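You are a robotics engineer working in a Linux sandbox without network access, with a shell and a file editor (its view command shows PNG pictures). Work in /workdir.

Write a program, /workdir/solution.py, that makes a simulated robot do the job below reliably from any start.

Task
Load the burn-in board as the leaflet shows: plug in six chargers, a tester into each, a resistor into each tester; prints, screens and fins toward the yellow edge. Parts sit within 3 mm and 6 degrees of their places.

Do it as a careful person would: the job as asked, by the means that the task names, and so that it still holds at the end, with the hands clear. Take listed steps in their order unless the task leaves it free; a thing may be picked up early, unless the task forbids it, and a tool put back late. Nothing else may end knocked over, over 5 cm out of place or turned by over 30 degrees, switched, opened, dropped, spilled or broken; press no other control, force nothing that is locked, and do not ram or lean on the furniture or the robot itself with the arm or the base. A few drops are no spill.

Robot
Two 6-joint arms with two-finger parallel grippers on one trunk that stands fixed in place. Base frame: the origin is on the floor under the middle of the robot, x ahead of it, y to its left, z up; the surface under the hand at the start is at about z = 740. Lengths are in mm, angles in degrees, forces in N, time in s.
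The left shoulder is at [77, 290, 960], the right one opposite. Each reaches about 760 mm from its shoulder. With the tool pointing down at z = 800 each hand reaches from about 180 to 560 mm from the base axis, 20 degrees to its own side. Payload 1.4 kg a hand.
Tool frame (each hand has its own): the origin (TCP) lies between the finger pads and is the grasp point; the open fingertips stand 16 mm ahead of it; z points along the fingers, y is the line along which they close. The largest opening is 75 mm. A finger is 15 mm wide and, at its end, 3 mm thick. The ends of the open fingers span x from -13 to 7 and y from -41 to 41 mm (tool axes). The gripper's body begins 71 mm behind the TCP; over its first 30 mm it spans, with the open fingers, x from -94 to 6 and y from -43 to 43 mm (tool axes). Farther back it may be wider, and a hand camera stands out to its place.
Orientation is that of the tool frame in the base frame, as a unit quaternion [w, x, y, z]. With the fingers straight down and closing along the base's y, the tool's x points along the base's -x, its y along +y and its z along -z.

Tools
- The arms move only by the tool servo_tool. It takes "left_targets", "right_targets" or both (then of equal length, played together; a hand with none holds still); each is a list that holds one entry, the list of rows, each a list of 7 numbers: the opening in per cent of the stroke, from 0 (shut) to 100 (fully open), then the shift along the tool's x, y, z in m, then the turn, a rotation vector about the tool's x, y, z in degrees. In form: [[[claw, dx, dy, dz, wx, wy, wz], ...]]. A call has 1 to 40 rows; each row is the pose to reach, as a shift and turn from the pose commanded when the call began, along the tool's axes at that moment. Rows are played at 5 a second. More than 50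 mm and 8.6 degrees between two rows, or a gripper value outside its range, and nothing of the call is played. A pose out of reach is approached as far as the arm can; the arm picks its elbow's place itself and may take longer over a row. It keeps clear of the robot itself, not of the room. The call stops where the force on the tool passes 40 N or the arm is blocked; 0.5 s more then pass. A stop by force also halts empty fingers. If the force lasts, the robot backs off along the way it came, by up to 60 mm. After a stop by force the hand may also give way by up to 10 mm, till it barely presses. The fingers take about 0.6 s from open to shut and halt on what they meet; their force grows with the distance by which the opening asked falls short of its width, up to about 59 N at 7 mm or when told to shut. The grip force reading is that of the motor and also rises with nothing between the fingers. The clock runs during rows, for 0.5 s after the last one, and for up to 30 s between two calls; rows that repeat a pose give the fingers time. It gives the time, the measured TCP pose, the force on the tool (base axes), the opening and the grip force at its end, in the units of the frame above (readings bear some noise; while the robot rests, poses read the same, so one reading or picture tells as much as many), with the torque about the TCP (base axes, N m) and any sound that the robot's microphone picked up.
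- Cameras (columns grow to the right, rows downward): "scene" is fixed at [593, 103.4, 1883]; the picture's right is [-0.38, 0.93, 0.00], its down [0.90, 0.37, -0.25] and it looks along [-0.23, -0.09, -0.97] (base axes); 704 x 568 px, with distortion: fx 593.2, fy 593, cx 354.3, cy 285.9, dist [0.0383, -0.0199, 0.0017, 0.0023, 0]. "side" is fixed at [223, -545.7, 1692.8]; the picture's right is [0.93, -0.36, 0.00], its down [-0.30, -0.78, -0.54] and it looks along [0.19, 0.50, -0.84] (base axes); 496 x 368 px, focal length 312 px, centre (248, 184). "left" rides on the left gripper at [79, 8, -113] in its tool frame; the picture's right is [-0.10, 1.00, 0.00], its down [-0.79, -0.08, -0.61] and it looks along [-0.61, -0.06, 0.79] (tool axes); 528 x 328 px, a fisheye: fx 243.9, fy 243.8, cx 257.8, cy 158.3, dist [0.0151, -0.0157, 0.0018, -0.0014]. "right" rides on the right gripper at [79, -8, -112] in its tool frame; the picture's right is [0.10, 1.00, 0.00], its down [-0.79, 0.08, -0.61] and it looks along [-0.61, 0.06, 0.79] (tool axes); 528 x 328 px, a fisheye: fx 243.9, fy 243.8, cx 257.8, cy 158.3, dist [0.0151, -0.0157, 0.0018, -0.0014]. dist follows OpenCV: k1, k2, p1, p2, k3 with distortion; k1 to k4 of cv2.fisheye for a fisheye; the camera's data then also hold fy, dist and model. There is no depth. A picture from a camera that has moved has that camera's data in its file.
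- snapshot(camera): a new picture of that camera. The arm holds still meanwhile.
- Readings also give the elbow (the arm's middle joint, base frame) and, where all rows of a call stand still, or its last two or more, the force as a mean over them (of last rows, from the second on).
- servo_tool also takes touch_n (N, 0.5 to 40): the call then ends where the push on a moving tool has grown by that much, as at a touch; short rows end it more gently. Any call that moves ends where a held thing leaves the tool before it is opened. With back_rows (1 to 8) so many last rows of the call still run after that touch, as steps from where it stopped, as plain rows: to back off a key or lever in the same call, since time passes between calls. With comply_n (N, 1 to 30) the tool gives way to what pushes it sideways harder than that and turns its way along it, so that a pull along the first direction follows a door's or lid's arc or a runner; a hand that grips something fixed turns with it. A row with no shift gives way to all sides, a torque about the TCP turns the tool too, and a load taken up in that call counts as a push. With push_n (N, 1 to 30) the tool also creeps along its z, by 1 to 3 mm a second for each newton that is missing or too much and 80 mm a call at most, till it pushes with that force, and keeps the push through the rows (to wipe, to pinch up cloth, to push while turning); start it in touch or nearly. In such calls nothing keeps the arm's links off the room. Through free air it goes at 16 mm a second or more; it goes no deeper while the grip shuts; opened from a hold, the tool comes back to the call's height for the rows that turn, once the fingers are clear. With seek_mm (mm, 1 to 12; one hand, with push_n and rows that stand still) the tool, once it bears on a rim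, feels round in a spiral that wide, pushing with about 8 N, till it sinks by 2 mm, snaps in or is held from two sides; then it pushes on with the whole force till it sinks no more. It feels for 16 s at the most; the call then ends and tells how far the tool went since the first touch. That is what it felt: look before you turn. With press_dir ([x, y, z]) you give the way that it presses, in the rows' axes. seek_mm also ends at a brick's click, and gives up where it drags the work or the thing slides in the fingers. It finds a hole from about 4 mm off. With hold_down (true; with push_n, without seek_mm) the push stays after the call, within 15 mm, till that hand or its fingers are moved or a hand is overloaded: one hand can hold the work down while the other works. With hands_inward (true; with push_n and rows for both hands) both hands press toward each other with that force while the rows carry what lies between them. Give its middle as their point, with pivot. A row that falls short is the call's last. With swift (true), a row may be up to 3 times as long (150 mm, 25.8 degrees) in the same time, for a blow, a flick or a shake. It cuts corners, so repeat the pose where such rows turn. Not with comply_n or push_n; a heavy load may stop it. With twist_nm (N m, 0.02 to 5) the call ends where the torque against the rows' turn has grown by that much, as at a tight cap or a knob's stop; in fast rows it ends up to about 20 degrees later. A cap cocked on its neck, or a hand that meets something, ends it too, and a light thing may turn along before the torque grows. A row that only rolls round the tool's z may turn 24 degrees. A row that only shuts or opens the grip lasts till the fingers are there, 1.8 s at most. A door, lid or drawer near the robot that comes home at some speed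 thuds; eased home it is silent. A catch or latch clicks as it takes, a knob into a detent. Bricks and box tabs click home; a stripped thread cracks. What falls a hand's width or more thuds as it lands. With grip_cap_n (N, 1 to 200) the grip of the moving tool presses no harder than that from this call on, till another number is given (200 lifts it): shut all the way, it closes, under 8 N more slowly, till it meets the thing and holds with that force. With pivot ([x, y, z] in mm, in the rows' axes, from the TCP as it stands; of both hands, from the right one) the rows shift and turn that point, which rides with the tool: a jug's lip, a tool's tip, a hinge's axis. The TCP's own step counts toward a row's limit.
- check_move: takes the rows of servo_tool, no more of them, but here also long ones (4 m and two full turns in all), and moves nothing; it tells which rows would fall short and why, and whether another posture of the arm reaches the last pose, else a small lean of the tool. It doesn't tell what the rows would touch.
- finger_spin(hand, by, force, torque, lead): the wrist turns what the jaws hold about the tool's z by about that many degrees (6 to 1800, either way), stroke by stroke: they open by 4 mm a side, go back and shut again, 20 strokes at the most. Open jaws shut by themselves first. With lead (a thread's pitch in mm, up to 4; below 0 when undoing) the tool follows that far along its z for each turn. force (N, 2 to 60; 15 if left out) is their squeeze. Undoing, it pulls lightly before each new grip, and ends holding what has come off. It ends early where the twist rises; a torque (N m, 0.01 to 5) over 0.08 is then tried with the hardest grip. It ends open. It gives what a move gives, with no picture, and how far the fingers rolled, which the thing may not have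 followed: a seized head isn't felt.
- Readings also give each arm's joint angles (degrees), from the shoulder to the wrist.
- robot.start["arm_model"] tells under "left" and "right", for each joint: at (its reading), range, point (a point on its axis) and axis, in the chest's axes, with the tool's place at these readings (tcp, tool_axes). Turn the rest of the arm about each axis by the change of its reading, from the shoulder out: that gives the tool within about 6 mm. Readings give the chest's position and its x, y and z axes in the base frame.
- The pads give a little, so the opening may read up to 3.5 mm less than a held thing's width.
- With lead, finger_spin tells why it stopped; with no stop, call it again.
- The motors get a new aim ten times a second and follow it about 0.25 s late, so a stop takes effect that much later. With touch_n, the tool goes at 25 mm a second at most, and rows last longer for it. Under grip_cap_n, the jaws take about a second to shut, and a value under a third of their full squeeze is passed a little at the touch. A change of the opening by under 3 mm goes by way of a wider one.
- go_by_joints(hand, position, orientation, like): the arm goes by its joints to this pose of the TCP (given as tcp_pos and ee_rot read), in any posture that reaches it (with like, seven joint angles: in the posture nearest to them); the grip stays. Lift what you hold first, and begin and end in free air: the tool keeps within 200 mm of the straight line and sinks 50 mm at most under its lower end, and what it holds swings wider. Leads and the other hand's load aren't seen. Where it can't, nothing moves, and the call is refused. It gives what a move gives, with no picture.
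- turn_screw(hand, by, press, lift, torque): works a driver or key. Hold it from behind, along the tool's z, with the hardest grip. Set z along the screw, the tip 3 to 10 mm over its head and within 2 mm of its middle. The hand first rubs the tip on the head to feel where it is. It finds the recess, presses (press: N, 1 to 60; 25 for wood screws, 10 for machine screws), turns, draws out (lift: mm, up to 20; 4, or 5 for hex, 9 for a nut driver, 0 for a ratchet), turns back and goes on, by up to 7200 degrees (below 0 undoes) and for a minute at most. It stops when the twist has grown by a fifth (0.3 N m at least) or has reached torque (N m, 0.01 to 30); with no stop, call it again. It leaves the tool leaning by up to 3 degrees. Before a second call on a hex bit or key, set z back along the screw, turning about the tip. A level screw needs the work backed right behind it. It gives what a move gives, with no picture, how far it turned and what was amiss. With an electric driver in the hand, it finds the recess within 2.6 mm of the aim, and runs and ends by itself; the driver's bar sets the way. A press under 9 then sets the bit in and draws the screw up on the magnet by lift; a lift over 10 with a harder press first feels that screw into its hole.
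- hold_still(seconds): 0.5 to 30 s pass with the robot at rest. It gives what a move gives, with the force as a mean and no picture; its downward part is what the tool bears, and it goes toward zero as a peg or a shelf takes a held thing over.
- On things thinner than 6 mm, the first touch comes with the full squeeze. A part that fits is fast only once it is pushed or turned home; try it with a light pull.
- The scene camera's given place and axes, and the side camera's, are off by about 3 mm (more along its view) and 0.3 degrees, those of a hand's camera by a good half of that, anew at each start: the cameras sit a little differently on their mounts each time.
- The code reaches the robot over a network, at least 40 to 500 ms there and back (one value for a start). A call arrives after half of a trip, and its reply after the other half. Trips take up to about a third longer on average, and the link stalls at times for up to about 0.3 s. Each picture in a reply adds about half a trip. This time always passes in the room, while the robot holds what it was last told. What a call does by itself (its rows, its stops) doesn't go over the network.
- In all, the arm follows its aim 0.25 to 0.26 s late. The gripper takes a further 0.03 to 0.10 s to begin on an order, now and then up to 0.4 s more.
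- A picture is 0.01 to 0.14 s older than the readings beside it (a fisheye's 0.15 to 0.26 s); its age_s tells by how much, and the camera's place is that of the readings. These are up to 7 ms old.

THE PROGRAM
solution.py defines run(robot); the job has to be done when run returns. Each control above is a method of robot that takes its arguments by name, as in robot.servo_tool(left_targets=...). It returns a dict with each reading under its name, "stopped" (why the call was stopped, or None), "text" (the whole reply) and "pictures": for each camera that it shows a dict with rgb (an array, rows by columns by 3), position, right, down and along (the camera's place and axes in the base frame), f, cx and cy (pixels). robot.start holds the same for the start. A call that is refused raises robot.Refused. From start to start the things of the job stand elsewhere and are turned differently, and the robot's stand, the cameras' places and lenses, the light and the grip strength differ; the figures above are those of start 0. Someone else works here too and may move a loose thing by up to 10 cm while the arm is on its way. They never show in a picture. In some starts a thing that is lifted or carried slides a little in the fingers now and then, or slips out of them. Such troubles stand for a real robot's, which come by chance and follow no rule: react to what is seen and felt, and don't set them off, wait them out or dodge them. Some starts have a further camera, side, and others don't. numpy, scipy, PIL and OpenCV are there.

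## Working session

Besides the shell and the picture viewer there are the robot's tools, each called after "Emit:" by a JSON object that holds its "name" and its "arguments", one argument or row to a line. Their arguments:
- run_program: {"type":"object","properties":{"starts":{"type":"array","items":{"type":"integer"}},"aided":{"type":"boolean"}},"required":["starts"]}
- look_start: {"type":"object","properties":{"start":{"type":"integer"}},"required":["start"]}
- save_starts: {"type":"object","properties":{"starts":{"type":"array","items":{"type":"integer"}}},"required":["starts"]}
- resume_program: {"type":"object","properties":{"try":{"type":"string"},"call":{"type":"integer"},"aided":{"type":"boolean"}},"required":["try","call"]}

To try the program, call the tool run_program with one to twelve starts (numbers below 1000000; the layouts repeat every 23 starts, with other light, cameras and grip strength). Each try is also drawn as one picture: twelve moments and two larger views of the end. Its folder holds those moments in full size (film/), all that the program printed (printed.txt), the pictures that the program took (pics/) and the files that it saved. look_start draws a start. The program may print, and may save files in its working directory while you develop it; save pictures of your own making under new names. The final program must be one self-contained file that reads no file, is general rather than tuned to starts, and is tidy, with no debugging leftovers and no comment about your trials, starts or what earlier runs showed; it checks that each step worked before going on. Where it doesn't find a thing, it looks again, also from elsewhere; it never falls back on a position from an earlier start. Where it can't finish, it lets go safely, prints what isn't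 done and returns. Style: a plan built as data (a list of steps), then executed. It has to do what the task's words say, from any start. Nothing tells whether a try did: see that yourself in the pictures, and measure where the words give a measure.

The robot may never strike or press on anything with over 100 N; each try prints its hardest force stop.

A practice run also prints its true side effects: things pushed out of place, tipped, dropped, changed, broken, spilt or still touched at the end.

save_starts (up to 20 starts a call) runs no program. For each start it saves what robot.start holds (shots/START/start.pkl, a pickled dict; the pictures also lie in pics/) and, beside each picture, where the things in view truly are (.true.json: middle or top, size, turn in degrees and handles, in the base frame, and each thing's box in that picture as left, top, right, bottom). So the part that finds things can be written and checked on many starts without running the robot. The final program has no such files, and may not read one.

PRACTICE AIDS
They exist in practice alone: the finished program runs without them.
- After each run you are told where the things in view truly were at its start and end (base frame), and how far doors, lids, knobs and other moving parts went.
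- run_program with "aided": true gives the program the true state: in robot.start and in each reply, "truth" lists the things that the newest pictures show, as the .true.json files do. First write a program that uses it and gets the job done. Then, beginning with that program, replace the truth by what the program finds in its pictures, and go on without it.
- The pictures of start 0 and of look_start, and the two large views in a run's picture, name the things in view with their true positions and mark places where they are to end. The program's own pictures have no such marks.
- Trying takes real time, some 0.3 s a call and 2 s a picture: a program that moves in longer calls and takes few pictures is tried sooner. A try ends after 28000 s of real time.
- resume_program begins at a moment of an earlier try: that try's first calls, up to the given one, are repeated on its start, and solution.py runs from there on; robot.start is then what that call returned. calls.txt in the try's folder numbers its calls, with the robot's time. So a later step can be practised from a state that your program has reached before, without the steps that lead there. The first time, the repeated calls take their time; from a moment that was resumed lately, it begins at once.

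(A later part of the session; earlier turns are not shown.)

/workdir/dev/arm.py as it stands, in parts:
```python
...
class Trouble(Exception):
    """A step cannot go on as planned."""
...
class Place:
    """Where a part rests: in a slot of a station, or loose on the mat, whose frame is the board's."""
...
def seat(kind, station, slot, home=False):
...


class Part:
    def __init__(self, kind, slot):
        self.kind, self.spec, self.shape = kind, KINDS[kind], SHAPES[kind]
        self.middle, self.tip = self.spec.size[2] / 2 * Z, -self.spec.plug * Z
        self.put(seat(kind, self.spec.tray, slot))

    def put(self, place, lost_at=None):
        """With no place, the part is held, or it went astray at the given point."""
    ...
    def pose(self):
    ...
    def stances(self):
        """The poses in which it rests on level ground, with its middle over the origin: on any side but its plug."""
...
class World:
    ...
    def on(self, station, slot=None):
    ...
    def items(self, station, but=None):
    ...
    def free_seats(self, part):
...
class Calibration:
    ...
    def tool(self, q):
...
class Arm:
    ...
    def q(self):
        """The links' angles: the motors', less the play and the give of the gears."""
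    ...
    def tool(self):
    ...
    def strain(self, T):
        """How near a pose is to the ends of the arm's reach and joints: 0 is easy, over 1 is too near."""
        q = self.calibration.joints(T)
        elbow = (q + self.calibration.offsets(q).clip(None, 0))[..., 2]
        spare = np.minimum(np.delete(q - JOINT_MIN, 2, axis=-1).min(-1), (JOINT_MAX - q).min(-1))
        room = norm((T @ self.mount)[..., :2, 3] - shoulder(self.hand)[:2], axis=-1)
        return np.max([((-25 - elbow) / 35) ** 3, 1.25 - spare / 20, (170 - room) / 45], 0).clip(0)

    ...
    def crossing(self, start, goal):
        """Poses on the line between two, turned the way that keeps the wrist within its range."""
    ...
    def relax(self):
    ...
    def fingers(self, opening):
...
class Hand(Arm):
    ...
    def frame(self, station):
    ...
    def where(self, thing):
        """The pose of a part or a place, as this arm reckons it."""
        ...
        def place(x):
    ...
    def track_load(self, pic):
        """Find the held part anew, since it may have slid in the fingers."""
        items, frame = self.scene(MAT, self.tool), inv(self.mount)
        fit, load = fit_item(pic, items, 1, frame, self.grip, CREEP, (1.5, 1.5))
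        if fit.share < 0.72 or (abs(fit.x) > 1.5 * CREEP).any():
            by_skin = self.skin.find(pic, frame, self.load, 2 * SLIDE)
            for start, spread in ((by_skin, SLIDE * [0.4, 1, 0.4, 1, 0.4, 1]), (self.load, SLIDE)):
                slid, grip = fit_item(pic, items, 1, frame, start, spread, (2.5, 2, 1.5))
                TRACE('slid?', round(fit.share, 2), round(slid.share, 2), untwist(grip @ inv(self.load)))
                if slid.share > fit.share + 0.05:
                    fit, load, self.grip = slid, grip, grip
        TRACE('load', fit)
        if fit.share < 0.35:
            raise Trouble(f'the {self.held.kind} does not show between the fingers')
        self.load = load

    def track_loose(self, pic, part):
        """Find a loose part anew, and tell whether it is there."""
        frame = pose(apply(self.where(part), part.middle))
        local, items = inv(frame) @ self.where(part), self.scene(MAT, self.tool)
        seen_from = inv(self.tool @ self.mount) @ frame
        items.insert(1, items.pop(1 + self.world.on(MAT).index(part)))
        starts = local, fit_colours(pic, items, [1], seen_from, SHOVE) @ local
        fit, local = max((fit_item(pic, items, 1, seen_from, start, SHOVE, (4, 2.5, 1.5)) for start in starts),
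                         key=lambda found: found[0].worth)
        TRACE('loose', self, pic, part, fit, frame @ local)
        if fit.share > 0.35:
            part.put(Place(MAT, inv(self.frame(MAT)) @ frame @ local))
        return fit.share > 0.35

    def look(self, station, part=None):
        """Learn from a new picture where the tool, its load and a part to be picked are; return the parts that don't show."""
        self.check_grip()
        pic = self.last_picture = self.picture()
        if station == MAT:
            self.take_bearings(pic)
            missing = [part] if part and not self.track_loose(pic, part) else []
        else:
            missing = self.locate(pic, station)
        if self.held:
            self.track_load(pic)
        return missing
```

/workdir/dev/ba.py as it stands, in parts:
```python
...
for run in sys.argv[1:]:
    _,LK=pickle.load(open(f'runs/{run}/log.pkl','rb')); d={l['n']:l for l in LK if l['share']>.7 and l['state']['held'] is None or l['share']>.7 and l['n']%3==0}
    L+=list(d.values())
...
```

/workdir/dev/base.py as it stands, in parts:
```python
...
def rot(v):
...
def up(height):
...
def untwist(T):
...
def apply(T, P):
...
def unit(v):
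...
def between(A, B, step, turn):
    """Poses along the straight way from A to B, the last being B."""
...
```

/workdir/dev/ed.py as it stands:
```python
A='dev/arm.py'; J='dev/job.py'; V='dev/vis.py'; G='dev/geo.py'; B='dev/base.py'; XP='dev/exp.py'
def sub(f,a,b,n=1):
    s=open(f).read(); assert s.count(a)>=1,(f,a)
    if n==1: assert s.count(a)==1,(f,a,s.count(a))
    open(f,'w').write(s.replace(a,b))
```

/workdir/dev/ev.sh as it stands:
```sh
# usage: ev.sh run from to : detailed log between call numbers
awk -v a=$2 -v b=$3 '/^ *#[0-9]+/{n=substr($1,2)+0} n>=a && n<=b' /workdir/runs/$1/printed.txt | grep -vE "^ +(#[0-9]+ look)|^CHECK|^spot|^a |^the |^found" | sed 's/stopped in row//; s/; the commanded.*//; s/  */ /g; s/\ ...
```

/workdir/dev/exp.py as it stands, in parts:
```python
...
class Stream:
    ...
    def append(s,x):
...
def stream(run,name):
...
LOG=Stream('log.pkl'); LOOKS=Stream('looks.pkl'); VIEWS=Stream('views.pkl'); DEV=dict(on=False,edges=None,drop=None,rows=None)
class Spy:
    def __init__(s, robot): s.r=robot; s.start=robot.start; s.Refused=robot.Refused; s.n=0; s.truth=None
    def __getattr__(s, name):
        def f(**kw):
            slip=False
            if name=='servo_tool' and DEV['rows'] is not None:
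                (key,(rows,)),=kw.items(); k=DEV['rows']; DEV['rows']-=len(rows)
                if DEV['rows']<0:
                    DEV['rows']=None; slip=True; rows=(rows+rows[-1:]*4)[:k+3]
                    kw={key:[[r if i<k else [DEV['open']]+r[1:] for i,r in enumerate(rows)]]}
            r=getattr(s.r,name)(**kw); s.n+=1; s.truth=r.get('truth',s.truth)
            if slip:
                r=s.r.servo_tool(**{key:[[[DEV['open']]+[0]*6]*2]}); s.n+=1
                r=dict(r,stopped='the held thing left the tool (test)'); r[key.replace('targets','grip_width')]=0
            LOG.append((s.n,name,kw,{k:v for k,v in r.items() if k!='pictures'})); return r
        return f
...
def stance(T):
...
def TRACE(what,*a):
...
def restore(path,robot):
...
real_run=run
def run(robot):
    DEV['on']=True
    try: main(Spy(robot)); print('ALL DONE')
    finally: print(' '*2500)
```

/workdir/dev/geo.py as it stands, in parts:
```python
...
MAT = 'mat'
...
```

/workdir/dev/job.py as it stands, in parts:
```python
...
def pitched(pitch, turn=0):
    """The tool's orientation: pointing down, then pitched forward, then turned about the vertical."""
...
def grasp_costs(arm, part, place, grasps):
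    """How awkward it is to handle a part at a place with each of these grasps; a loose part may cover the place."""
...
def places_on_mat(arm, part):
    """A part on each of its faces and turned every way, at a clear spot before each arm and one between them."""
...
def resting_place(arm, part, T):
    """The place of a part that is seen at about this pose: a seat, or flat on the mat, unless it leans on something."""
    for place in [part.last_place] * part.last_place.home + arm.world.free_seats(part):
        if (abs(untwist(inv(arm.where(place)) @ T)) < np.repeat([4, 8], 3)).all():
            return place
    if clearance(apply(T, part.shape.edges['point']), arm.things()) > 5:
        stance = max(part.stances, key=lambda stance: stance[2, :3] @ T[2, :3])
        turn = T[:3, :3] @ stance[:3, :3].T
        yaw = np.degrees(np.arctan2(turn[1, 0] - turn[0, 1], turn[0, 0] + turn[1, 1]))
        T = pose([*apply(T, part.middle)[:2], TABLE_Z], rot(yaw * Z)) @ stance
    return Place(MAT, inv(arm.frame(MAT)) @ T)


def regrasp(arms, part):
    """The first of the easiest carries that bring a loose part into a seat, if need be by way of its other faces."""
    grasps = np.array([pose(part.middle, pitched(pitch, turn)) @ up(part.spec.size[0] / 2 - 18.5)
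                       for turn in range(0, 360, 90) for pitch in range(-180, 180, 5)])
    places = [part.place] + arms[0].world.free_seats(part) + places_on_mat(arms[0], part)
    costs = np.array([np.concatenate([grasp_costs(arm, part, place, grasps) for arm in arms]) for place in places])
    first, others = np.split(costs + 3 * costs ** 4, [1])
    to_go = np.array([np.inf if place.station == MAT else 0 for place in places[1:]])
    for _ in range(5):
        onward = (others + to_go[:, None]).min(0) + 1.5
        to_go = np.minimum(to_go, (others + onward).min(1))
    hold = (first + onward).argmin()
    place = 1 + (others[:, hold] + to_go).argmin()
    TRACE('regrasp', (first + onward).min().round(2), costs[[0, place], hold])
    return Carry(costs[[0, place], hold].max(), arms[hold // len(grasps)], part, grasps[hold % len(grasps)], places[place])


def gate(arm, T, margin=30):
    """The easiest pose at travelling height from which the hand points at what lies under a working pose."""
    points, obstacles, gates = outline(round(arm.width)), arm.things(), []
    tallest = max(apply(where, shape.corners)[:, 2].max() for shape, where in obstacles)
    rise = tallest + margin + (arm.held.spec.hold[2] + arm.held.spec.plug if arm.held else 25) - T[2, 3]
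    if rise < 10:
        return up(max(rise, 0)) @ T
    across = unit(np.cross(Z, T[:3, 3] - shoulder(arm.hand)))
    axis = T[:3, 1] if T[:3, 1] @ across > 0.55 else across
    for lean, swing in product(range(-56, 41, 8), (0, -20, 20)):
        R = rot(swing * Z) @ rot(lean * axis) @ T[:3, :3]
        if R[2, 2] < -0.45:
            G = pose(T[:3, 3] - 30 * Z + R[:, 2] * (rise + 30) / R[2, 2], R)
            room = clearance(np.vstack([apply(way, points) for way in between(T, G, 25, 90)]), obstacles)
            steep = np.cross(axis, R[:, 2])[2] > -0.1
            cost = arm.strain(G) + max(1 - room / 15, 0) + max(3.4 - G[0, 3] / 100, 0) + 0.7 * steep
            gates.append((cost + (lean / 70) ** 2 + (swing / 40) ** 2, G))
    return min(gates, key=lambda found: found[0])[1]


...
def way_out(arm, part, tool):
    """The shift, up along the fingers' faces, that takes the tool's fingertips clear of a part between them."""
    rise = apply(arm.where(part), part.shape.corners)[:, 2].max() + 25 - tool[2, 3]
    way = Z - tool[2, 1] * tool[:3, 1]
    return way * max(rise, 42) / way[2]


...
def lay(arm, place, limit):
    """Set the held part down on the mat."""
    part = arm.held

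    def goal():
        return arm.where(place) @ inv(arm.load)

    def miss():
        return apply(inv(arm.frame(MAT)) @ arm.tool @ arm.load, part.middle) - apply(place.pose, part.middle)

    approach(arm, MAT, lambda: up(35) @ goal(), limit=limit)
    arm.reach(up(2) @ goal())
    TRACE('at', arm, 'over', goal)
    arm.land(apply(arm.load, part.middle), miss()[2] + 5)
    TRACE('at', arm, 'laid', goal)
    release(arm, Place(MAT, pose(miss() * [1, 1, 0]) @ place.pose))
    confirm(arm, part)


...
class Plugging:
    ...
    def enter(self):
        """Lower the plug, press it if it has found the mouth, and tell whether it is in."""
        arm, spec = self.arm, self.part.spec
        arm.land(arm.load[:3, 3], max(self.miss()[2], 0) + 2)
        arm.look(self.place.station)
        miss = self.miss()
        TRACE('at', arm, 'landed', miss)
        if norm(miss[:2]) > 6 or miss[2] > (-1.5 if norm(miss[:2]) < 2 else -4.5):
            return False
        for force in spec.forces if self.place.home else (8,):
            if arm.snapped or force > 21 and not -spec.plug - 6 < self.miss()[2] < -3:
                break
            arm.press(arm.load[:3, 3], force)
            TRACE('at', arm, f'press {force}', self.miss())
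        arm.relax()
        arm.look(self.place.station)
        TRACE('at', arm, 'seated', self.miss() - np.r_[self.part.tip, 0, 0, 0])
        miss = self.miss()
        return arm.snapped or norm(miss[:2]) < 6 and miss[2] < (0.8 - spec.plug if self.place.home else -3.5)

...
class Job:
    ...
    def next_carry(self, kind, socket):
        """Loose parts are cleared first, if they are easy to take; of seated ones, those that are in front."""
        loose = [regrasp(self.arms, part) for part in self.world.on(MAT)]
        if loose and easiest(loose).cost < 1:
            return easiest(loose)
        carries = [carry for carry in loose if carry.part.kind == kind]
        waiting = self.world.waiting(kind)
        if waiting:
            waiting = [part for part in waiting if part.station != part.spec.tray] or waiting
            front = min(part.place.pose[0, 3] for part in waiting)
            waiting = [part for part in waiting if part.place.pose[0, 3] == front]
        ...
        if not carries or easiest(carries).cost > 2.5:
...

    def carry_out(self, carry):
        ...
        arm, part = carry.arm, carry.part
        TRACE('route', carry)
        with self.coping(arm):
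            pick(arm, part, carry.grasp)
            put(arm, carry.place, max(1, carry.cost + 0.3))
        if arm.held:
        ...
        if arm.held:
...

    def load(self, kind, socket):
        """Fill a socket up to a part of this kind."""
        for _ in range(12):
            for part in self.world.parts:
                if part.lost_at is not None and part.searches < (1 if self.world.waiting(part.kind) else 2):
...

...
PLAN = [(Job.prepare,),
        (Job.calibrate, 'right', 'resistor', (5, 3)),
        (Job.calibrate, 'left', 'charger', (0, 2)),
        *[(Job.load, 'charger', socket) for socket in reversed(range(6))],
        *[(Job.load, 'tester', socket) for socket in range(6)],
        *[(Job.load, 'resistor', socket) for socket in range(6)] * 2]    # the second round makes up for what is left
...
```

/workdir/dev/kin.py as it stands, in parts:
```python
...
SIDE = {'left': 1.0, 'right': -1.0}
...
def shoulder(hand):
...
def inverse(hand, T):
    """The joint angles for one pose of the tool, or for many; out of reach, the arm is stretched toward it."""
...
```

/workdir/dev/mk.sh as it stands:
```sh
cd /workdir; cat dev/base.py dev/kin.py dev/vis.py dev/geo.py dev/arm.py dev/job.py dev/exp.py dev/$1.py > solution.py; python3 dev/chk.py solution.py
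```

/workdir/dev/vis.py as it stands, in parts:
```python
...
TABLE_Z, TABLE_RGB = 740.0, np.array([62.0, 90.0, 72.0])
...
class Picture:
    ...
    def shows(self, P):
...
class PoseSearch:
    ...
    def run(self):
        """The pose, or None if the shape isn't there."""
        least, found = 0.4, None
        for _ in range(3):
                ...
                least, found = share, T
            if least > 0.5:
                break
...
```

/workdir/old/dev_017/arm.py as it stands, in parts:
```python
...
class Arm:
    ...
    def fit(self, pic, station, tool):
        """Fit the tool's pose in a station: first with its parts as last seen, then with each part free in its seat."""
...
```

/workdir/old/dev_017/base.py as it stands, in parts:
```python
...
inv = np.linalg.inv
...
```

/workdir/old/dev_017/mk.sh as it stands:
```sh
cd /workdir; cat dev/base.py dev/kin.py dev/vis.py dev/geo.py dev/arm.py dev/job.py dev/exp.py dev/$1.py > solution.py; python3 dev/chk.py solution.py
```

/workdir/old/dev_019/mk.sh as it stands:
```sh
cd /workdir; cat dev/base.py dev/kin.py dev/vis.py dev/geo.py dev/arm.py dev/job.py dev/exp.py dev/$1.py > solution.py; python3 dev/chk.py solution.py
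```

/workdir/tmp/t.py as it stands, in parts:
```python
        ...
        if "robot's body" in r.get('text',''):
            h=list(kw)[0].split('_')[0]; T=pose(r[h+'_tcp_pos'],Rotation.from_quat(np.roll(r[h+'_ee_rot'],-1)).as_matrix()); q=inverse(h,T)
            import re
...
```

```bash
cd /workdir && grep -H "TROUBLE" runs/022_start*/printed.txt | grep -E "charger" | sed 's/runs.022_start//; s/.printed.txt//; s/TROUBLE//' | cut -c1-110 | head -60; cat dev/v.py
```

```text
200:#50  the charger has slipped out right [ 462. -215.  900.]
200:#89  a charger is not where it was right [314.  -5. 794.]
200:#471  the charger has slipped out left [508.  -4. 916.]
201:#40  the charger has slipped out left [514.  -3. 905.]
201:#413  the charger has slipped out left [513.  65. 918.]
202:#42  the charger has slipped out left [518.   3. 907.]
202:#119  the charger has slipped out left [516.   3. 904.]
202:#184  the charger does not show between the fingers right [ 339. -383.  901.]
202:#242  a charger is not where it was right [302.  -6. 818.]
202:#284  a charger is not where it was right [386.  68. 763.]
202:#679  a charger is not where it was left [534. 149. 949.]
203:#252  the charger has slipped out left [506.  76. 918.]
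204:#41  the charger has slipped out left [552. -10. 904.]
204:#336  the charger has slipped out left [532. -11. 916.]
205:#42  the charger has slipped out left [521.   6. 906.]
205:#256  the charger has slipped out left [507.   5. 918.]
205:#379  a charger is not where it was left [458. 222. 779.]
205:#396  a charger is not where it was left [458. 222. 779.]
205:#413  a charger is not where it was left [458. 223. 780.]
205:#430  a charger is not where it was left [458. 222. 779.]
205:#447  a charger is not where it was left [457. 223. 779.]
205:#466  a charger is not where it was left [456. 222. 779.]
205:#483  a charger is not where it was left [457. 222. 780.]
205:#500  a charger is not where it was left [454. 221. 779.]
205:#517  a charger is not where it was left [455. 221. 780.]
205:#535  a charger is not where it was left [454. 222. 779.]
205:#552  a charger is not where it was left [455. 221. 780.]
206:#38  the charger has slipped out left [399. 374. 846.]
206:#63  the charger has slid too far in the fingers left [554. 223. 901.]
206:#257  a charger is not where it was left [593. 149. 825.]
206:#272  a charger is not where it was left [591. 150. 825.]
206:#387  the charger does not show between the fingers left [344. 334. 899.]
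206:#881  a charger is not where it was right [295.   6. 857.]
207:#238  the charger has slipped out left [504.   1. 917.]
207:#407  the charger has slipped out left [504.  71. 919.]
207:#530  the charger has not stayed where it was put left [234. -33. 920.]
from lib import *
import sys
run=sys.argv[1]; ns=[int(a) for a in sys.argv[2:]]
L={l['n']:l for l in stream(run,'looks')}; ims=[]
for n in ns:
    l=L[n]; a=thaw(l['state']); pic=picture(l); R=[]
    try:
        if l['station']==MAT: a.track_loose(pic,a.world.parts[l['part']])
        else: a.locate(pic,l['station'])
        R.append(DEV['edges'])
        if a.held:
            a.track_load(pic); fit_item(pic,a.scene(MAT,a.tool),1,inv(a.mount),a.load,CREEP/10,(1.5,)); R.append(DEV['edges'])
    except Trouble as t: print(n,t)
    im=draw(pic,R,2,[90,20,430,300]); cv2.putText(im,str(n),(3,14),0,.5,(255,255,255)); ims.append(im)
sheet(ims,min(len(ims),2))
```

```bash
cd /workdir && sh dev/ev.sh 022_start202 119 300 140 | head -70; python3 dev/su.py 700 022_start201 022_start203 022_start204 022_start207 | cut -c1-700 | head -40
```

```text
#119 TROUBLE the charger has slipped out left [516 3 904]
#129 SEARCHED charger [412 340] 1428/0.64 B tilt 0 yaw 22 at [415.9 343.7 754 ]  [4 -3 1] tilt 90/90
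regrasp 6.11 [0 0]
route 0.00 left z [-0.98 0 0.17] y [0 1 0] mat -> mat B tilt 0 yaw -90 at [370 261.3 753.1]
 #131 loose 0.68/61 B tilt 1 yaw 22 at [416.4 343.8 753.4]  [4 -3 0] tilt 90/90
 #133 loose 0.62/62 B tilt 0 yaw 22 at [416.3 344.2 753.9]  [4 -3 1] tilt 90/90
#133 above [1.3 -1.9 0.3 -0.8 -0.8 -0.4] w 58.5 
 #136 loose 0.61/60 B tilt 0 yaw 22 at [416.2 344.3 753.7]  [4 -2 1] tilt 90/90
#136 down [-2.6 -0.3 0.1 -0.2 0.3 -0.1] w 58.5 
 #139 loose 0.58/49 B tilt 0 yaw 22 at [416.3 344.4 753.6]  [4 -2 1] tilt 90/90
#139 shut [1 0.5 -1.3 -0.1 -0.5 -0 ] w 45.1 
slid? 0.71 0.13 [9.51 0.68 -4.78 0.05 -86.24 0.34]
slid? 0.71 0.73 [-0.32 0.34 0.76 -0.25 1.23 -0.2 ]
 load 0.71 [-0 0.1 0 0 1.1 0 ]
 load 0.78 [-0.1 0.1 0.2 -0 0.9 -0 ]
#146 over [-2.8 1 0.7 0.3 0.5 0.1] w 45.1 
#147 laid [-2.5 0.5 0.7 0.2 0.5 0.1] w 45.1 
 #150 loose 0.76/55 B tilt 1 yaw -90 at [368.5 262.6 753.7]  [4 -3 1] tilt 90/90
regrasp 4.59 [0.06 0 ]
route 0.06 right z [-0.64 0 0.77] y [-0 -1 0] mat -> mat H tilt 0 yaw 89 at [357.2 -266.5 774.5]
 #155 loose 0.75/30 B tilt 1 yaw -92 at [362.5 271 753 ]  [-3 5 -0] tilt 90/89
 #158 loose 0.80/36 B tilt 1 yaw -92 at [360.6 269.1 753.2]  [-4 3 0] tilt 90/89
 #161 loose 0.67/39 B tilt 0 yaw -92 at [359.3 265 754.5]  [-6 -1 2] tilt 90/90
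#161 above [-0.2 0.3 -7.9 0.6 -0.1 -0 ] w 58.8 
 #167 loose 0.63/23 B tilt 0 yaw -92 at [359.5 264.8 753.8]  [-5 -1 1] tilt 90/90
#167 down [-0.3 1.2 1.5 0.1 -0.1 0.1] w 58.8 
 #178 loose 0.61/20 B tilt 0 yaw -92 at [359 264.4 753.9]  [-5 -1 1] tilt 90/90
#178 shut [-0 0.3 -1.5 -0.3 -0.1 -0.5] w 45.1 
slid? 0.2 0.22 [-7.98 1.27 -6.23 -0.6 -41.5 1.17]
slid? 0.2 0.05 [-1.28 0.05 -0.33 0.06 -0.05 -0.16]
 load 0.20 [-0 -0 0.1 0 -0.2 -0 ]
#184 TROUBLE the charger does not show between the fingers right [339 -383 901]
#198 SEARCHED charger [360 -268] 1831/0.76 B tilt 1 yaw 179 at [342 -271.9 754.2]  [-9 -5 1] tilt 90/89
regrasp 6.09 [0 0]
route 0.00 right z [-0.98 0 -0.17] y [-0 -1 0] mat -> mat B tilt 0 yaw 179 at [300.9 -0.5 753.2]
 #200 loose 0.76/48 B tilt 1 yaw 179 at [342.4 -272.3 753 ]  [-8 -5 -0] tilt 90/89
 #202 loose 0.67/49 B tilt 1 yaw 179 at [341.5 -272.4 754 ]  [-9 -5 1] tilt 90/89
#202 above [1.7 -0.8 -0.7 -0 -1.2 -0.4] w 58.8 
 #205 loose 0.56/42 B tilt 1 yaw 179 at [340.6 -272.2 754.5]  [-10 -5 2] tilt 90/90
#205 down [-2.1 -0.7 1.2 0.1 0.3 -0.2] w 58.8 
 #210 loose 0.51/37 B tilt 1 yaw 178 at [340 -272.3 755 ]  [-11 -4 2] tilt 90/90
#210 shut [1.2 0.1 0 0.3 -0.6 0.5] w 45.1 
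slid? 0.2 0.2 [3.87 -0.83 18.77 2.16 31.77 1.8 ]
slid? 0.2 0.39 [-0.6 -0.85 -1.82 -0.26 -4.99 -0.38]
 load 0.39 [-0.6 -0.9 -1.8 -0.3 -5 -0.4]
slid? 0.32 0.51 [0.81 0.72 1.86 0.71 5.28 0.53]
slid? 0.51 0.53 [-1.45 0.18 7.28 -0.06 5.9 0.22]
 load 0.51 [-1.3 0.1 2.8 -0.2 1 0.1]
#216 over [1.5 -0.4 1.7 -0.1 -0.3 0.1] w 45.1 
#217 laid [0.2 0.3 -0.2 -0.2 0 0.3] w 45.1 
 #220 loose 0.61/47 B tilt 2 yaw 180 at [301.4 -2.4 753.9]  [-8 -2 1] tilt 90/88
regrasp 4.76 [0 0.21]
route 0.21 right z [-0.71 0 0.71] y [-0 -1 0] mat -> mat H tilt 0 yaw -91 at [353.5 -272.2 774.4]
 #222 loose 0.71/47 B tilt 2 yaw 180 at [303 -3 752.3]  [-7 -3 -1] tilt 90/88
STOP , approached as far as the arm can: row 6 (row 6: the arm would meet the robot's body; short by 10.0 mm and 2.0 degrees)
right joi
 #225 loose 0.66/46 B tilt 1 yaw 179 at [299.9 -3.2 753.9]  [-10 -3 1] tilt 90/90
#225 above [-2 -2 19.4 1 10.1 0.8] w 59.2 
STOP , approached as far as the arm can: row 1 (row 1: the arm would meet the robot's body; short by 12.0 mm and 4.0 degrees)
right joi
 #229 loose 0.62/47 B tilt 0 yaw 179 at [299.6 -4 753.8]  [-10 -4 1] tilt 90/90
STOP , approached as far as the arm can: row 1 (row 1: the arm would meet the robot's body; short by 17.0 mm and 3.0 degrees)
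right joi
STOP , approached as far as the arm can: row 1 (row 1: the arm would meet the robot's body; short by 7.0 mm and 1.0 degrees)
right join
STOP , approached as far as the arm can: row 1 (row 1: the arm would meet the robot's body; short by 7.0 mm and 1.0 degrees)
right join
STOP , approached as far as the arm can: row 1 (row 1: the arm would meet the robot's body; short by 6.0 mm and 1.0 degrees)
right join
 #242 loose 0.62/46 B tilt 1 yaw 179 at [299.3 -4.2 753.9]  [-10 -4 1] tilt 90/90
== 022_start201

#40 !charger DROP | #50 ?1661/0.92 F30 y-178 @450,251,761 | #50 3.0/0.00 l y>F0 y-150 @312,-4,753 | #71 STOPF | #76 1.5/0.00 l y>board0 | #209 STOPF | 
#413 !charger DROP | #423 ?2/0.26 -526/0.13 0/0.09  | #428 ?1357/0.88 F0 y104 @373,414,755 | #428 1.5/0.00 l y>board0 | #511 STOPF | 
#654 !tester DROP | #662 ?338/0.82 F1 y9 @389,15,748 | #662 3.0/0.00 l y>F0 y-30 @324,-2,746 | #686 1.5/0.00 r y>testers0 | #691 STOP , approached as far as the arm can: row 3 (ro | #695 STOP , approached as far as the arm can: row 1 (ro | #731 STOP , approached as far as the arm can: row 3 (ro | #731 STOP , approached as far as the arm can: row 1 (ro | #737 !right arm is held up on its way | 
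#1020 !resistor DROP | #1029 ?21/0.41 1/0.10 17/0.30  | #1035 ?27/0.28 10/0.43 4/0.09  | #1041 ?0/0.01 0/0.00 0/0.00  | #1047 ?670/0.51 B10 y-37 @405,-345,748 | #1047 7.31/0.00 r y>B0 y30 @339,0,748 | #1056 !resistor LOST | #1064 ?684/0.53 B11 y-37 @404,-346,749 | #1064 7.32/0.00 r y>B0 y30 @339,1,748 | #1073 !resistor LOST | #1081 ?685/0.51 B12 y-36 @404,-346,749 | #1081 7.31/0.00 r y>B0 y60 @338,2,748 | #1090 !resistor LOST | #1098 ?676/0.54 B12 y-37 @404,-346,749 | #1098 7.3/0.00 r y>B0 y90 @335,3,748 | #1108 !resistor LOST | #1116 ?685/0.52 B12 y-37 @404,-346,750 | #1116 7.28/0.00 r y>B0 y120 @333,3,748 | #1149 5.78/0.00 l y>H11 y-120 @320,-1,766 | #1187 4.16/0.51 r x>S20 y-69 @337,-6,75
== 022_start203

#252 !charger DROP | #262 ?2024/0.84 B3 y-86 @418,436,753 | #262 6.06/0.00 l y>B0 y60 @324,8,753 | #297 4.59/0.09 l y>H0 y-120 @320,0,774 | #323 3.0/0.00 r x>S0 y-120 @321,-12,763 | #323 STOP , approached as far as the arm can: row 32 (r | #323 STOP , approached as far as the arm can: row 2 (ro | #330 !right arm is held up on its way | #330 3.0/0.00 r x>S0 y-120 @321,-12,763 | #330 STOP , approached as far as the arm can: row 3 (ro | #330 STOP , approached as far as the arm can: row 2 (ro | #337 !right arm is held up on its way | #337 3.0/0.00 r x>S0 y-120 @321,-12,763 | #337 STOP , approached as far as the arm can: row 3 (ro | #337 STOP , approached as far as the arm can: row 2 (ro | #344 !
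== 022_start204

#41 !charger DROP | #51 ?1115/0.95 F1 y-139 @473,194,753 | #51 3.0/0.00 l y>F0 y120 @316,8,753 | #70 STOPF | #76 1.5/0.00 r y>board5 | #169 AGAIN | 
#336 !charger DROP | #345 ?1738/0.78 B2 y34 @449,199,754 | #345 6.05/0.00 l y>B0 y-90 @370,261,753 | #365 STOPF | #371 4.54/0.04 r y>H0 y120 @312,1,775 | #406 3.0/0.00 l x>S0 y-120 @366,262,763 | #406 STOP , approached as far as the arm can: row 31 (r | #406 STOP , approached as far as the arm can: row 2 (ro | #412 !left arm is held up on its way | #412 3.0/0.00 l x>S0 y-120 @366,262,763 | #412 STOP , approached as far as the arm can: row 3 (ro | #412 STOP , approached as far as the arm can: row 2 (ro | #419 !left arm is held up on its way | #419 3.0/0.00 l x>S0 y-120 @366,262,763 | #419 STOP , approached as far as the arm can: row 3 (ro | #419 STOP , approached as far as the arm can: row 2 
== 022_start207

#238 !charger DROP | #247 ?1118/0.84 S1 y77 @431,148,763 | #247 1.54/0.04 l x>board1 | #270 AGAIN | 
#407 !charger DROP | #416 ?1413/0.95 B1 y-4 @655,383,753 | #416 6.09/0.00 l y>B0 y-60 @324,-8,753 | #439 4.53/0.00 r y>H0 y-31 @332,-5,774 | #463 STOP , approached as far as the arm can: row 2 (ro | #463 STOP , approached as far as the arm can: row 1 (ro | #492 3.03/0.00 l x>S0 y-150 @312,-4,763 | #508 STOP , approached as far as the arm can: row 2 (ro | #508 STOP , approached as far as the arm can: row 1 (ro | #530 !charger MOVED | #538 ?0/0.01 0/0.23 0/0.00  | #546 ?-58/0.15 -0/0.06 0/0.03  | #546 STOP , approached as far as the arm can: row 11 (r | #546 STOP , approached as far as the arm can: row 2 (ro | #592 ?0/0.11 0/0.07 0/0.14  | #598 ?0/0.02 0/0.01 0/0.01  | #605 ?0/0.03 0/0.11 0/0.
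#710 !tester DROP | #718 ?63/0.33 55/0.25 49/0.40  | #723 ?57/0.34 5/0.00 4/0.00  | #729 ?0/0.00 112/0.23 115/0.46 B39 y-86 @580,-33,790 | #916 no charger can 242.61 | 
#1039 !resistor DROP | #1047 ?677/0.77 S29 y110 @526,-204,755 | #1078 no charger can 121.2
```

```bash
cd /workdir && cat dev/lib.py && cat > dev/bo.py <<'E'
from lib import *
import glob,os
seen=set()
for d in sorted(glob.glob('runs/0*')):
    if not os.path.exists(d+'/log.pkl') or d<'runs/018': continue
    for n,name,kw,r in stream(d[5:],'log'):
        if "robot's body" in r.get('text',''):
            h=list(kw)[0].split('_')[0]
            T=pose(r[h+'_tcp_pos'],Rotation.from_quat(np.roll(r[h+'_ee_rot'],-1)).as_matrix())
            key=(d,h,*(T[:3,3]/15).round())
            if key in seen: continue
            seen.add(key)
            P=dict(cam=(105,0,-126),wrist=(-44,0,-166),rail=(-94,0,-71),j4=(-44,0,-240))
            print(d[-3:],n,h[0],T[:3,3].round(),inverse(h,T).round(),' '.join(f'{k}{apply(T,p).round().astype(int)}' for k,p in P.items()).replace('  ',' '))
E
PYTHONPATH=dev python3 dev/bo.py | sed 's/\. / /g; s/  */ /g' | head -40
```

```text
import os
_d=os.path.dirname(__file__)
for _f in ['base.py','kin.py','vis.py','geo.py','arm.py','job.py','exp.py']: exec(compile(open(os.path.join(_d,_f)).read(),_f,'exec'))
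def draw(pic,r,z=3,crop=None,flip=True):
    im=cv2.resize((255*(pic.rgb[...,::-1].clip(0,255)/255.)**.7).astype(np.uint8),None,fx=z,fy=z,interpolation=cv2.INTER_CUBIC)
    for P,miss,worth in r or ():
        for u,m,w in zip(pic.project(P),miss,worth):
            cv2.circle(im,tuple((16*((u+.5)*z-.5)).round().astype(int)),12+2*z,(0,255,0) if w>0 and abs(m)<.4 else (0,255,255) if w>0 and abs(m)<.8 else (0,0,255),-1,cv2.LINE_AA,4)
    if crop is not None:
        c=np.array(crop,int)*z+600; im=cv2.copyMakeBorder(im,600,600,600,600,0)[c[1]:c[3],c[0]:c[2]]
    return im[::-1,::-1].copy() if flip else im.copy()
def sheet(ims,n,name='tmp/a.png'):
    ims=list(ims)
    while len(ims)%n: ims.append(ims[0]*0)
    cv2.imwrite(name,np.vstack([np.hstack(ims[i:i+n]) for i in range(0,len(ims),n)]))Traceback (most recent call last):
  File "/workdir/dev/bo.py", line 1, in <module>
    from lib import *
  File "/workdir/dev/lib.py", line 3, in <module>
    for _f in ['base.py','kin.py','vis.py','geo.py','arm.py','job.py','exp.py']: exec(compile(open(os.path.join(_d,_f)).read(),_f,'exec'))
                                                                                 ~~~~^^^^^^^^^^^^^^^^^^^^^^^^^^^^^^^^^^^^^^^^^^^^^^^^^^^^^
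  File "base.py", line 13, in <module>
    ims=list(ims)
    ^^^^^^
ModuleNotFoundError: No module named 'cv2'
```

```bash
cd /workdir && echo $PYTHONPATH; python3 dev/bo.py | sed 's/\. / /g; s/  */ /g' | head -40
```

```text
t16 117 l [190 295 916.] [ 14 -23 48 74 -27 85.] cam[154 441 981] wrist[ 210 338 1081] rail[ 226 252 1020] j4[ 211 373 1146]
200 170 l [246 2 874.] [-80 28 19 50 35 80.] cam[ 258 3 1037] wrist[121 -41 983] rail[134 -35 877] j4[ 80 -55 1043]
200 1095 l [254 -6 880.] [-79 30 14 54 35 79.] cam[ 266 -3 1043] wrist[131 -54 990] rail[143 -48 884] j4[ 91 -69 1050]
200 1128 l [290 -0 827.] [-72 39 11 47 33 78.] cam[306 8 990] wrist[177 -62 942] rail[186 -56 835] j4[ 142 -81 1004]
201 692 r [261 6 873.] [ 77 31 14 52 -34 -80.] cam[ 276 4 1036] wrist[140 55 984] rail[151 48 877] j4[ 101 71 1044]
201 733 r [290 6 844.] [ 73 37 11 48 -35 -79.] cam[ 302 1 1008] wrist[171 63 954] rail[184 57 848] j4[ 133 82 1014]
201 1189 r [174 -52 974.] [ 94 5 25 67 -37 -58.] cam[ 170 -90 1133] wrist[ 41 -26 1079] rail[ 64 -9 976] j4[ -4 -22 1138]
201 1222 r [177 -38 976.] [ 94 5 25 64 -38 -65.] cam[ 175 -70 1137] wrist[ 41 -21 1080] rail[ 63 -6 976] j4[ -5 -20 1138]
202 223 r [299 17 830.] [ 60 21 29 15 -28 54.] cam[140 11 868] wrist[236 2 989] rail[332 7 943] j4[ 191 -5 1048]
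203 326 r [259 -3 890.] [ 78 33 9 58 -38 -55.] cam[ 241 -37 1049] wrist[140 66 993] rail[169 73 890] j4[ 98 84 1050]
203 333 r [257 16 896.] [ 80 35 5 60 -40 -60.] cam[ 241 -7 1057] wrist[130 78 993] rail[159 81 890] j4[ 84 96 1049]
203 343 r [258 24 897.] [ 80 35 5 58 -41 -62.] cam[ 241 0 1058] wrist[128 82 993] rail[158 85 890] j4[ 82 98 1048]
204 408 l [248 2 890.] [-79 34 7 61 38 53.] cam[ 232 29 1051] wrist[129 -70 991] rail[157 -73 888] j4[ 87 -90 1049]
204 415 l [246 -15 895.] [-81 36 4 63 39 58.] cam[ 232 3 1058] wrist[121 -81 992] rail[148 -80 888] j4[ 76 -101 1047]
204 443 l [244 -22 898.] [-82 37 2 64 40 60.] cam[ 230 -8 1060] wrist[115 -86 993] rail[143 -84 889] j4[ 70 -105 1048]
204 516 l [244 -25 892.] [-82 37 2 63 40 60.] cam[ 230 -8 1055] wrist[116 -88 988] rail[144 -87 884] j4[ 71 -107 1043]
204 2203 l [244 -22 892.] [-82 37 3 63 40 60.] cam[ 231 -7 1055] wrist[116 -86 988] rail[144 -84 884] j4[ 71 -105 1043]
205 2026 l [244 -44 889.] [-83 38 2 62 40 77.] cam[ 244 -53 1053] wrist[110 -92 986] rail[132 -79 882] j4[ 65 -109 1042]
205 2044 l [279 -13 900.] [-79 41 2 68 51 77.] cam[ 254 -56 1056] wrist[133 -78 963] rail[170 -45 868] j4[ 80 -106 1007]
206 428 r [260 43 877.] [ 78 40 -3 61 -34 -65.] cam[ 266 20 1039] wrist[145 102 989] rail[160 105 883] j4[ 106 119 1050]
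206 431 r [261 44 879.] [ 78 40 -3 61 -34 -66.] cam[ 266 22 1041] wrist[145 103 991] rail[161 106 885] j4[ 106 120 1052]
206 872 r [292 12 863.] [ 75 43 2 59 -43 -71.] cam[ 280 23 1026] wrist[161 84 948] rail[189 67 846] j4[ 116 110 1000]
206 876 r [291 13 861.] [ 75 44 2 59 -43 -71.] cam[ 279 23 1024] wrist[161 85 947] rail[188 67 844] j4[115 111 999]
206 892 r [247 15 882.] [ 80 31 11 51 -37 -56.] cam[ 233 -33 1039] wrist[126 68 992] rail[152 85 890] j4[ 83 79 1052]
206 899 r [243 31 889.] [ 81 33 7 54 -37 -61.] cam[ 233 -8 1048] wrist[118 80 996] rail[143 93 892] j4[ 74 91 1054]
206 909 r [244 38 889.] [ 82 33 6 53 -38 -62.] cam[ 235 -1 1048] wrist[117 84 995] rail[143 98 892] j4[ 73 94 1054]
207 464 r [224 37 885.] [ 85 29 14 51 -37 -85.] cam[ 232 40 1049] wrist[ 90 60 991] rail[107 55 885] j4[ 46 69 1050]
207 509 l [225 -32 887.] [-85 32 10 55 38 70.] cam[ 224 -17 1051] wrist[ 93 -72 990] rail[115 -74 885] j4[ 48 -83 1047]
```

```bash
cd /workdir && mkdir -p old/dev_022 && cp dev/{base,kin,vis,geo,arm,job,exp}.py old/dev_022/ && PYTHONPATH=$PYTHONPATH:dev python3 - <<'E'
from ed import *
sub(A,'''        """How near a pose is to the ends of the arm's reach and joints: 0 is easy, over 1 is too near."""''',
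'''        """How near a pose is to the ends of the arm's reach and joints, or to the trunk: 0 is easy, over 1 is too near."""''')
sub(A,'''        room = norm((T @ self.mount)[..., :2, 3] - shoulder(self.hand)[:2], axis=-1)
        return np.max([((-25 - elbow) / 35) ** 3, 1.25 - spare / 20, (170 - room) / 45], 0).clip(0)''',
'''        camera, inward = (T @ self.mount)[..., :2, 3], -SIDE[self.hand] * q[..., 0]
        room = np.minimum(norm(camera - shoulder(self.hand)[:2], axis=-1), norm(camera, axis=-1) - 50)
        return np.max([((-25 - elbow) / 35) ** 3, 1.25 - spare / 20, (170 - room) / 45, (inward - 55) / 10], 0).clip(0)''')
sub(A,'''        self.put(seat(kind, self.spec.tray, slot))
''','''        self.tried = []    # the grasps that were tried on it as it lay loose
        self.put(seat(kind, self.spec.tray, slot))
''')
sub(A,'''        if fit.share < 0.35:
            raise Trouble(f'the {self.held.kind} does not show between the fingers')
        self.load = load
''','''        if fit.share > 0.35:
            self.load = load
        return fit.share > 0.35
''')
sub(A,'''        """Find the held part anew, since it may have slid in the fingers."""''','''        """Find the held part anew, since it may have slid in the fingers, and tell whether it shows."""''')
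sub(A,'''                if slid.share > fit.share + 0.05:''','''                if slid.share > max(fit.share + 0.05, 0.35):''')
sub(A,'''        if self.held:
            self.track_load(pic)
''','''        if self.held and not self.track_load(pic) and station != MAT:
            raise Trouble(f'the {self.held.kind} does not show between the fingers')
''')
sub(J,'''        if (abs(untwist(inv(arm.where(place)) @ T)) < np.repeat([4, 8], 3)).all():''','''        if (abs(untwist(inv(arm.where(place)) @ T)) < [14, 14, 5, 8, 8, 10]).all():''')
sub(J,'''    grasps = np.array([pose(part.middle, pitched(pitch, turn)) @ up(part.spec.size[0] / 2 - 18.5)
                       for turn in range(0, 360, 90) for pitch in range(-180, 180, 5)])
    places = [part.place] + arms[0].world.free_seats(part) + places_on_mat(arms[0], part)
    costs = np.array([np.concatenate([grasp_costs(arm, part, place, grasps) for arm in arms]) for place in places])
    first, others = np.split(costs + 3 * costs ** 4, [1])
    to_go = np.array([np.inf if place.station == MAT else 0 for place in places[1:]])
''','''    turns, pitches = np.array(list(product(range(0, 360, 90), range(-180, 180, 5)))).T
    grasps = np.array([pose(part.middle, pitched(*angles)) @ up(part.spec.size[0] / 3 - 16.5) for angles in zip(pitches, turns)])
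    places = [part.place] + arms[0].world.free_seats(part) + places_on_mat(arms[0], part)
    costs = np.array([np.concatenate([grasp_costs(arm, part, place, grasps) for arm in arms]) for place in places])
    first, others = np.split(costs + 3 * costs ** 4, [1])
    for grasp in part.tried:
        first += np.tile(norm((grasps - grasp)[:, :3, :3], axis=(1, 2)) < 0.5, 2)
    to_go = np.array([np.inf if place.station == MAT else 0 for place in places[1:]])
    others[to_go == 0] += np.tile(np.where((turns == 0) & (pitches > 10), 0, np.inf), 2)
''')
sub(J,'''    TRACE('at', arm, 'laid', goal)
''','''    arm.relax()
    TRACE('at', arm, 'laid', goal)
''')
sub(J,'''        loose = [regrasp(self.arms, part) for part in self.world.on(MAT)]''','''        loose = [regrasp(self.arms, part) for part in self.world.on(MAT) if len(part.tried) < 10]''')
sub(J,'''        TRACE('route', carry)
''','''        TRACE('route', carry)
        if part.station == MAT:
            part.tried.append(carry.grasp)
''')
sub(J,'''        for _ in range(12):
            for part in self.world.parts:''','''        for _ in range(14):
            for part in self.world.parts:''')
sub(V,'''        least, found = 0.4, None''','''        least, found = 0.47, None''')
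sub(V,'''            if least > 0.5:''','''            if least > 0.55:''')
E
cat dev/smoke.py
```

```text
from cases import *
run,r=R[55]; a,V=views(r); p=a.world.parts[r['part']]
job=restore('021_start8/d207',None); job.world.stations=a.world.stations; arm=job.arms[1]; arm.calibration=a.calibration; p=job.world.parts[r['part']]
t=time.time(); T=PoseSearch(V,first(run,a),p.shape,p.middle,r['spot']).run(); print(stance(T),time.time()-t)
p.put(resting_place(arm,p,T)); DEV['on']=True; t=time.time(); TRACE('route',job.next_carry('charger',4)); print(time.time()-t)
p.put(None); p.put(resting_place(arm,p,pose([-200,0,-37])@T@twist([0,0,0,4,5,0]))); print(stance(arm.where(p))); TRACE('route',job.next_carry('charger',4))
```

```bash
cd /workdir && PYTHONPATH=$PYTHONPATH:dev python3 - <<'E'
from ed import *
sub(J,'''    across = unit(np.cross(Z, T[:3, 3] - shoulder(arm.hand)))
    axis = T[:3, 1] if T[:3, 1] @ across > 0.55 else across
    for lean, swing in product(range(-56, 41, 8), (0, -20, 20)):
        R = rot(swing * Z) @ rot(lean * axis) @ T[:3, :3]
''','''    axis, turn, across = T[:3, 1], T[:3, :3], unit(np.cross(Z, T[:3, 3] - shoulder(arm.hand)))
    if axis @ across < 0.55:
        axis, turn = across, Rotation.align_vectors(-Z, turn[:, 2])[0].as_matrix() @ turn
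    for lean, swing in product(range(-56, 41, 8), (0, -20, 20)):
        R = rot(swing * Z) @ rot(lean * axis) @ turn
''')
sub(J,'''    rise = apply(arm.where(part), part.shape.corners)[:, 2].max() + 25 - tool[2, 3]''','''    rise = apply(arm.where(part), part.shape.corners)[:, 2].max() + (38 if part.station == MAT else 25) - tool[2, 3]''')
sub(XP,'''[[[DEV['open']]+[0]*6]*2]}); s.n+=1''','''[[[DEV['open']]+[0]*6]*2+[[0]*7]*4]}); s.n+=1''')
E
cat > dev/d4.py <<'E'
def main(robot):
    rng=np.random.default_rng(int(abs(robot.start['left_tcp_pos'][0])*10)); done=set()
    def drop(arm):
        p=arm.held
        if p.last_place.station==p.spec.tray and p not in done and len(done)<4 and robot.n<520:
            done.add(p); return int(rng.integers(6,24))
    DEV['drop']=drop; DEV['cap']=800
    del PLAN[9:]
    real_run(robot)
E
PYTHONPATH=$PYTHONPATH:dev python3 - <<'E'
from ed import *
sub(XP,'''            slip=False
''','''            slip=False
            if s.n>DEV.get('cap',1500): raise Cap()
''')
sub(XP,'''class Spy:''','''class Cap(Exception): pass
class Spy:''')
sub(XP,'''    finally: print(' '*2500)''','''    except Cap: print('TROUBLE CAP')
    finally: print(' '*2500)''')
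E
cat > dev/pl.py <<'E'
from lib import *
import sys
job=restore('022_start201/d40',None); arms=job.arms; p=[p for p in job.world.parts if p.place is None][0]
for st,yaw in product((0,1,2),(0,90,180,270)):
    p.tried=[]; p.put(Place(MAT,inv(arms[0].frame(MAT))@pose([420,190,TABLE_Z],rot(yaw*Z))@p.stances[st])); print(stance(arms[0].where(p)))
    while p.station==MAT and len(p.tried)<6:
        t=time.time(); c=regrasp(arms,p); a=c.arm; A_,B_=a.where(p)@c.grasp,a.where(c.place)@c.grasp; G=[gate(a,up(45)@T) for T in (A_,B_)]
        way=[up(45)@A_,*a.crossing(*G),B_]; s=max(a.strain(T) for u,v in zip(way,way[1:]) for T in between(u,v,20,5))
        print('   %.1fs %.2f way %.2f'%(time.time()-t,c.cost,s),a.hand[0],inverse(a.hand,A_).round().astype(int),inverse(a.hand,B_).round().astype(int),c.place.station,stance(a.where(c.place)))
        p.tried.append(c.grasp); p.put(c.place)
E
python3 dev/pl.py | sed 's/  */ /g; s/tilt 0 //'
```

```text
F yaw 180 at [411.3 190. 753.1]
 7.4s 0.00 way 0.00 l [-16 42 9 34 1 -16] [-45 43 8 38 5 -75] mat F yaw -150 at [312.5 -4.4 753. ]
 7.5s 0.00 way 0.00 l [-33 60 -12 57 -26 -59] [ 9 30 52 -53 -1 0] chargers U yaw -172 at [491.7 367.1 781.9]
F yaw -90 at [420. 181.3 753.1]
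 8.0s 0.00 way 0.00 l [ 2 44 21 27 -30 -87] [ 9 30 52 -53 -1 0] chargers U yaw -172 at [491.7 367.1 781.9]
F yaw -0 at [428.7 190. 753.1]
 10.0s 0.00 way 0.00 l [-16 42 9 34 1 -16] [-53 43 7 38 -5 67] mat F yaw -120 at [315.7 -7.5 753. ]
 10.2s 0.00 way 0.00 l [-29 48 16 27 -35 -89] [ 9 28 49 -42 -1 1] chargers U yaw -172 at [491.7 367.1 781.9]
F yaw 90 at [420. 198.7 753.1]
 9.1s 0.00 way 0.00 l [-32 55 -6 54 21 56] [-31 48 14 -33 27 -14] board U yaw 179 at [584.7 66.8 794.4]
B yaw -0 at [428.7 190. 753.1]
 8.5s 0.00 way 0.00 l [-16 42 9 35 1 -16] [-50 46 2 38 -1 10] mat B yaw -60 at [324.3 -7.5 753.1]
 8.3s 0.00 way 0.00 r [27 49 13 30 35 86] [ 42 31 56 -50 15 -11] mat H yaw 61 at [332.2 -5.2 774.5]
 8.5s 0.00 way 0.00 l [-28 48 16 28 -40 -87] [-25 29 44 11 50 -83] mat F yaw -120 at [365.6 262.5 753.1]
 8.1s 0.00 way 0.00 l [ 11 47 11 49 -19 -47] [-31 48 14 -33 27 -14] board U yaw 179 at [584.7 66.8 794.4]
B yaw 90 at [420. 198.7 753.1]
 8.2s 0.03 way 0.00 l [ -1 40 22 27 -50 89] [-30 50 14 49 34 54] mat H yaw 90 at [370. 270. 774.4]
 8.0s 0.00 way 0.00 l [ 20 45 24 38 -37 -64] [-25 29 44 11 50 -83] mat F yaw -120 at [365.6 262.5 753.1]
 7.7s 0.00 way 0.00 l [ 11 47 11 49 -19 -47] [-31 48 14 -33 27 -14] board U yaw 179 at [584.7 66.8 794.4]
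B yaw 180 at [411.3 190. 753.1]
 8.1s 0.00 way 0.00 l [-23 29 58 -45 18 -15] [-30 50 14 49 34 54] mat H yaw 90 at [370. 270. 774.4]
 7.4s 0.00 way 0.00 l [ 20 45 24 38 -37 -64] [-25 29 44 11 50 -83] mat F yaw -120 at [365.6 262.5 753.1]
 7.3s 0.00 way 0.00 l [ 11 47 11 49 -19 -47] [-31 48 14 -33 27 -14] board U yaw 179 at [584.7 66.8 794.4]
B yaw -90 at [420. 181.3 753.1]
 7.4s 0.00 way 0.00 r [ 46 65 -24 9 33 -33] [26 50 12 33 40 84] mat H yaw 121 at [332.2 -5.2 774.5]
 11.4s 0.00 way 0.00 l [-45 30 57 -52 -13 9] [-28 48 17 44 30 57] mat F yaw -90 at [370. 261.3 753.1]
 10.2s 0.00 way 0.00 l [ 19 44 26 33 -33 -67] [ 9 28 49 -42 -1 1] chargers U yaw -172 at [491.7 367.1 781.9]
S yaw -90 at [420. 181.3 763. ]
 9.9s 0.00 way 0.00 r [ 46 64 -24 10 33 -33] [26 50 12 33 40 84] mat H yaw 31 at [332.2 -5.2 774.5]
 10.8s 0.42 way 0.23 l [-30 66 -21 68 -34 -54] [-25 29 44 11 50 -83] mat F yaw -120 at [365.6 262.5 753.1]
 10.9s 0.00 way 0.00 l [ 11 47 11 49 -19 -47] [-31 48 14 -33 27 -14] board U yaw 179 at [584.7 66.8 794.4]
S yaw -0 at [428.7 190. 763. ]
 11.7s 0.00 way 0.00 l [-15 49 -6 51 -1 -15] [-50 54 -15 56 1 9] mat S yaw -60 at [324.4 -7.5 763. ]
 10.6s 0.00 way 0.03 r [26 50 12 32 40 84] [ 53 28 52 -38 -17 15] mat H yaw -59 at [332.2 -5.2 774.5]
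 10.7s 0.00 way 0.00 r [26 50 12 33 40 84] [ 53 32 52 -41 -17 15] mat F yaw -149 at [324.7 -9.6 753.1]
 10.6s 0.00 way 0.00 l [-33 60 -12 57 -26 -59] [ 9 30 52 -53 -1 0] chargers U yaw -172 at [491.7 367.1 781.9]
S yaw 90 at [420. 198.7 763. ]
 10.6s 0.00 way 0.00 l [ -1 39 22 29 -50 89] [-28 48 16 28 -40 -87] mat H yaw 150 at [320. 0. 774.4]
 11.2s 0.15 way 0.20 l [-57 30 56 -48 22 -16] [-28 48 17 44 30 57] mat F yaw -90 at [370. 261.3 753.1]
 12.3s 0.00 way 0.00 l [ 19 44 26 33 -33 -67] [ 9 28 49 -42 -1 1] chargers U yaw -172 at [491.7 367.1 781.9]
S yaw 180 at [411.3 190. 763. ]
 7.6s 0.00 way 0.00 l [-23 27 58 -42 18 -16] [-28 48 16 28 -40 -87] mat H yaw 150 at [320. 0. 774.4]
 7.2s 0.15 way 0.20 l [-57 30 56 -48 22 -16] [-28 48 17 44 30 57] mat F yaw -90 at [370. 261.3 753.1]
 7.8s 0.00 way 0.00 l [ 19 44 26 33 -33 -67] [ 9 28 49 -42 -1 1] chargers U yaw -172 at [491.7 367.1 781.9]
```

```bash
cd /workdir && sh dev/mk.sh d4
```

```text
(no output)
```

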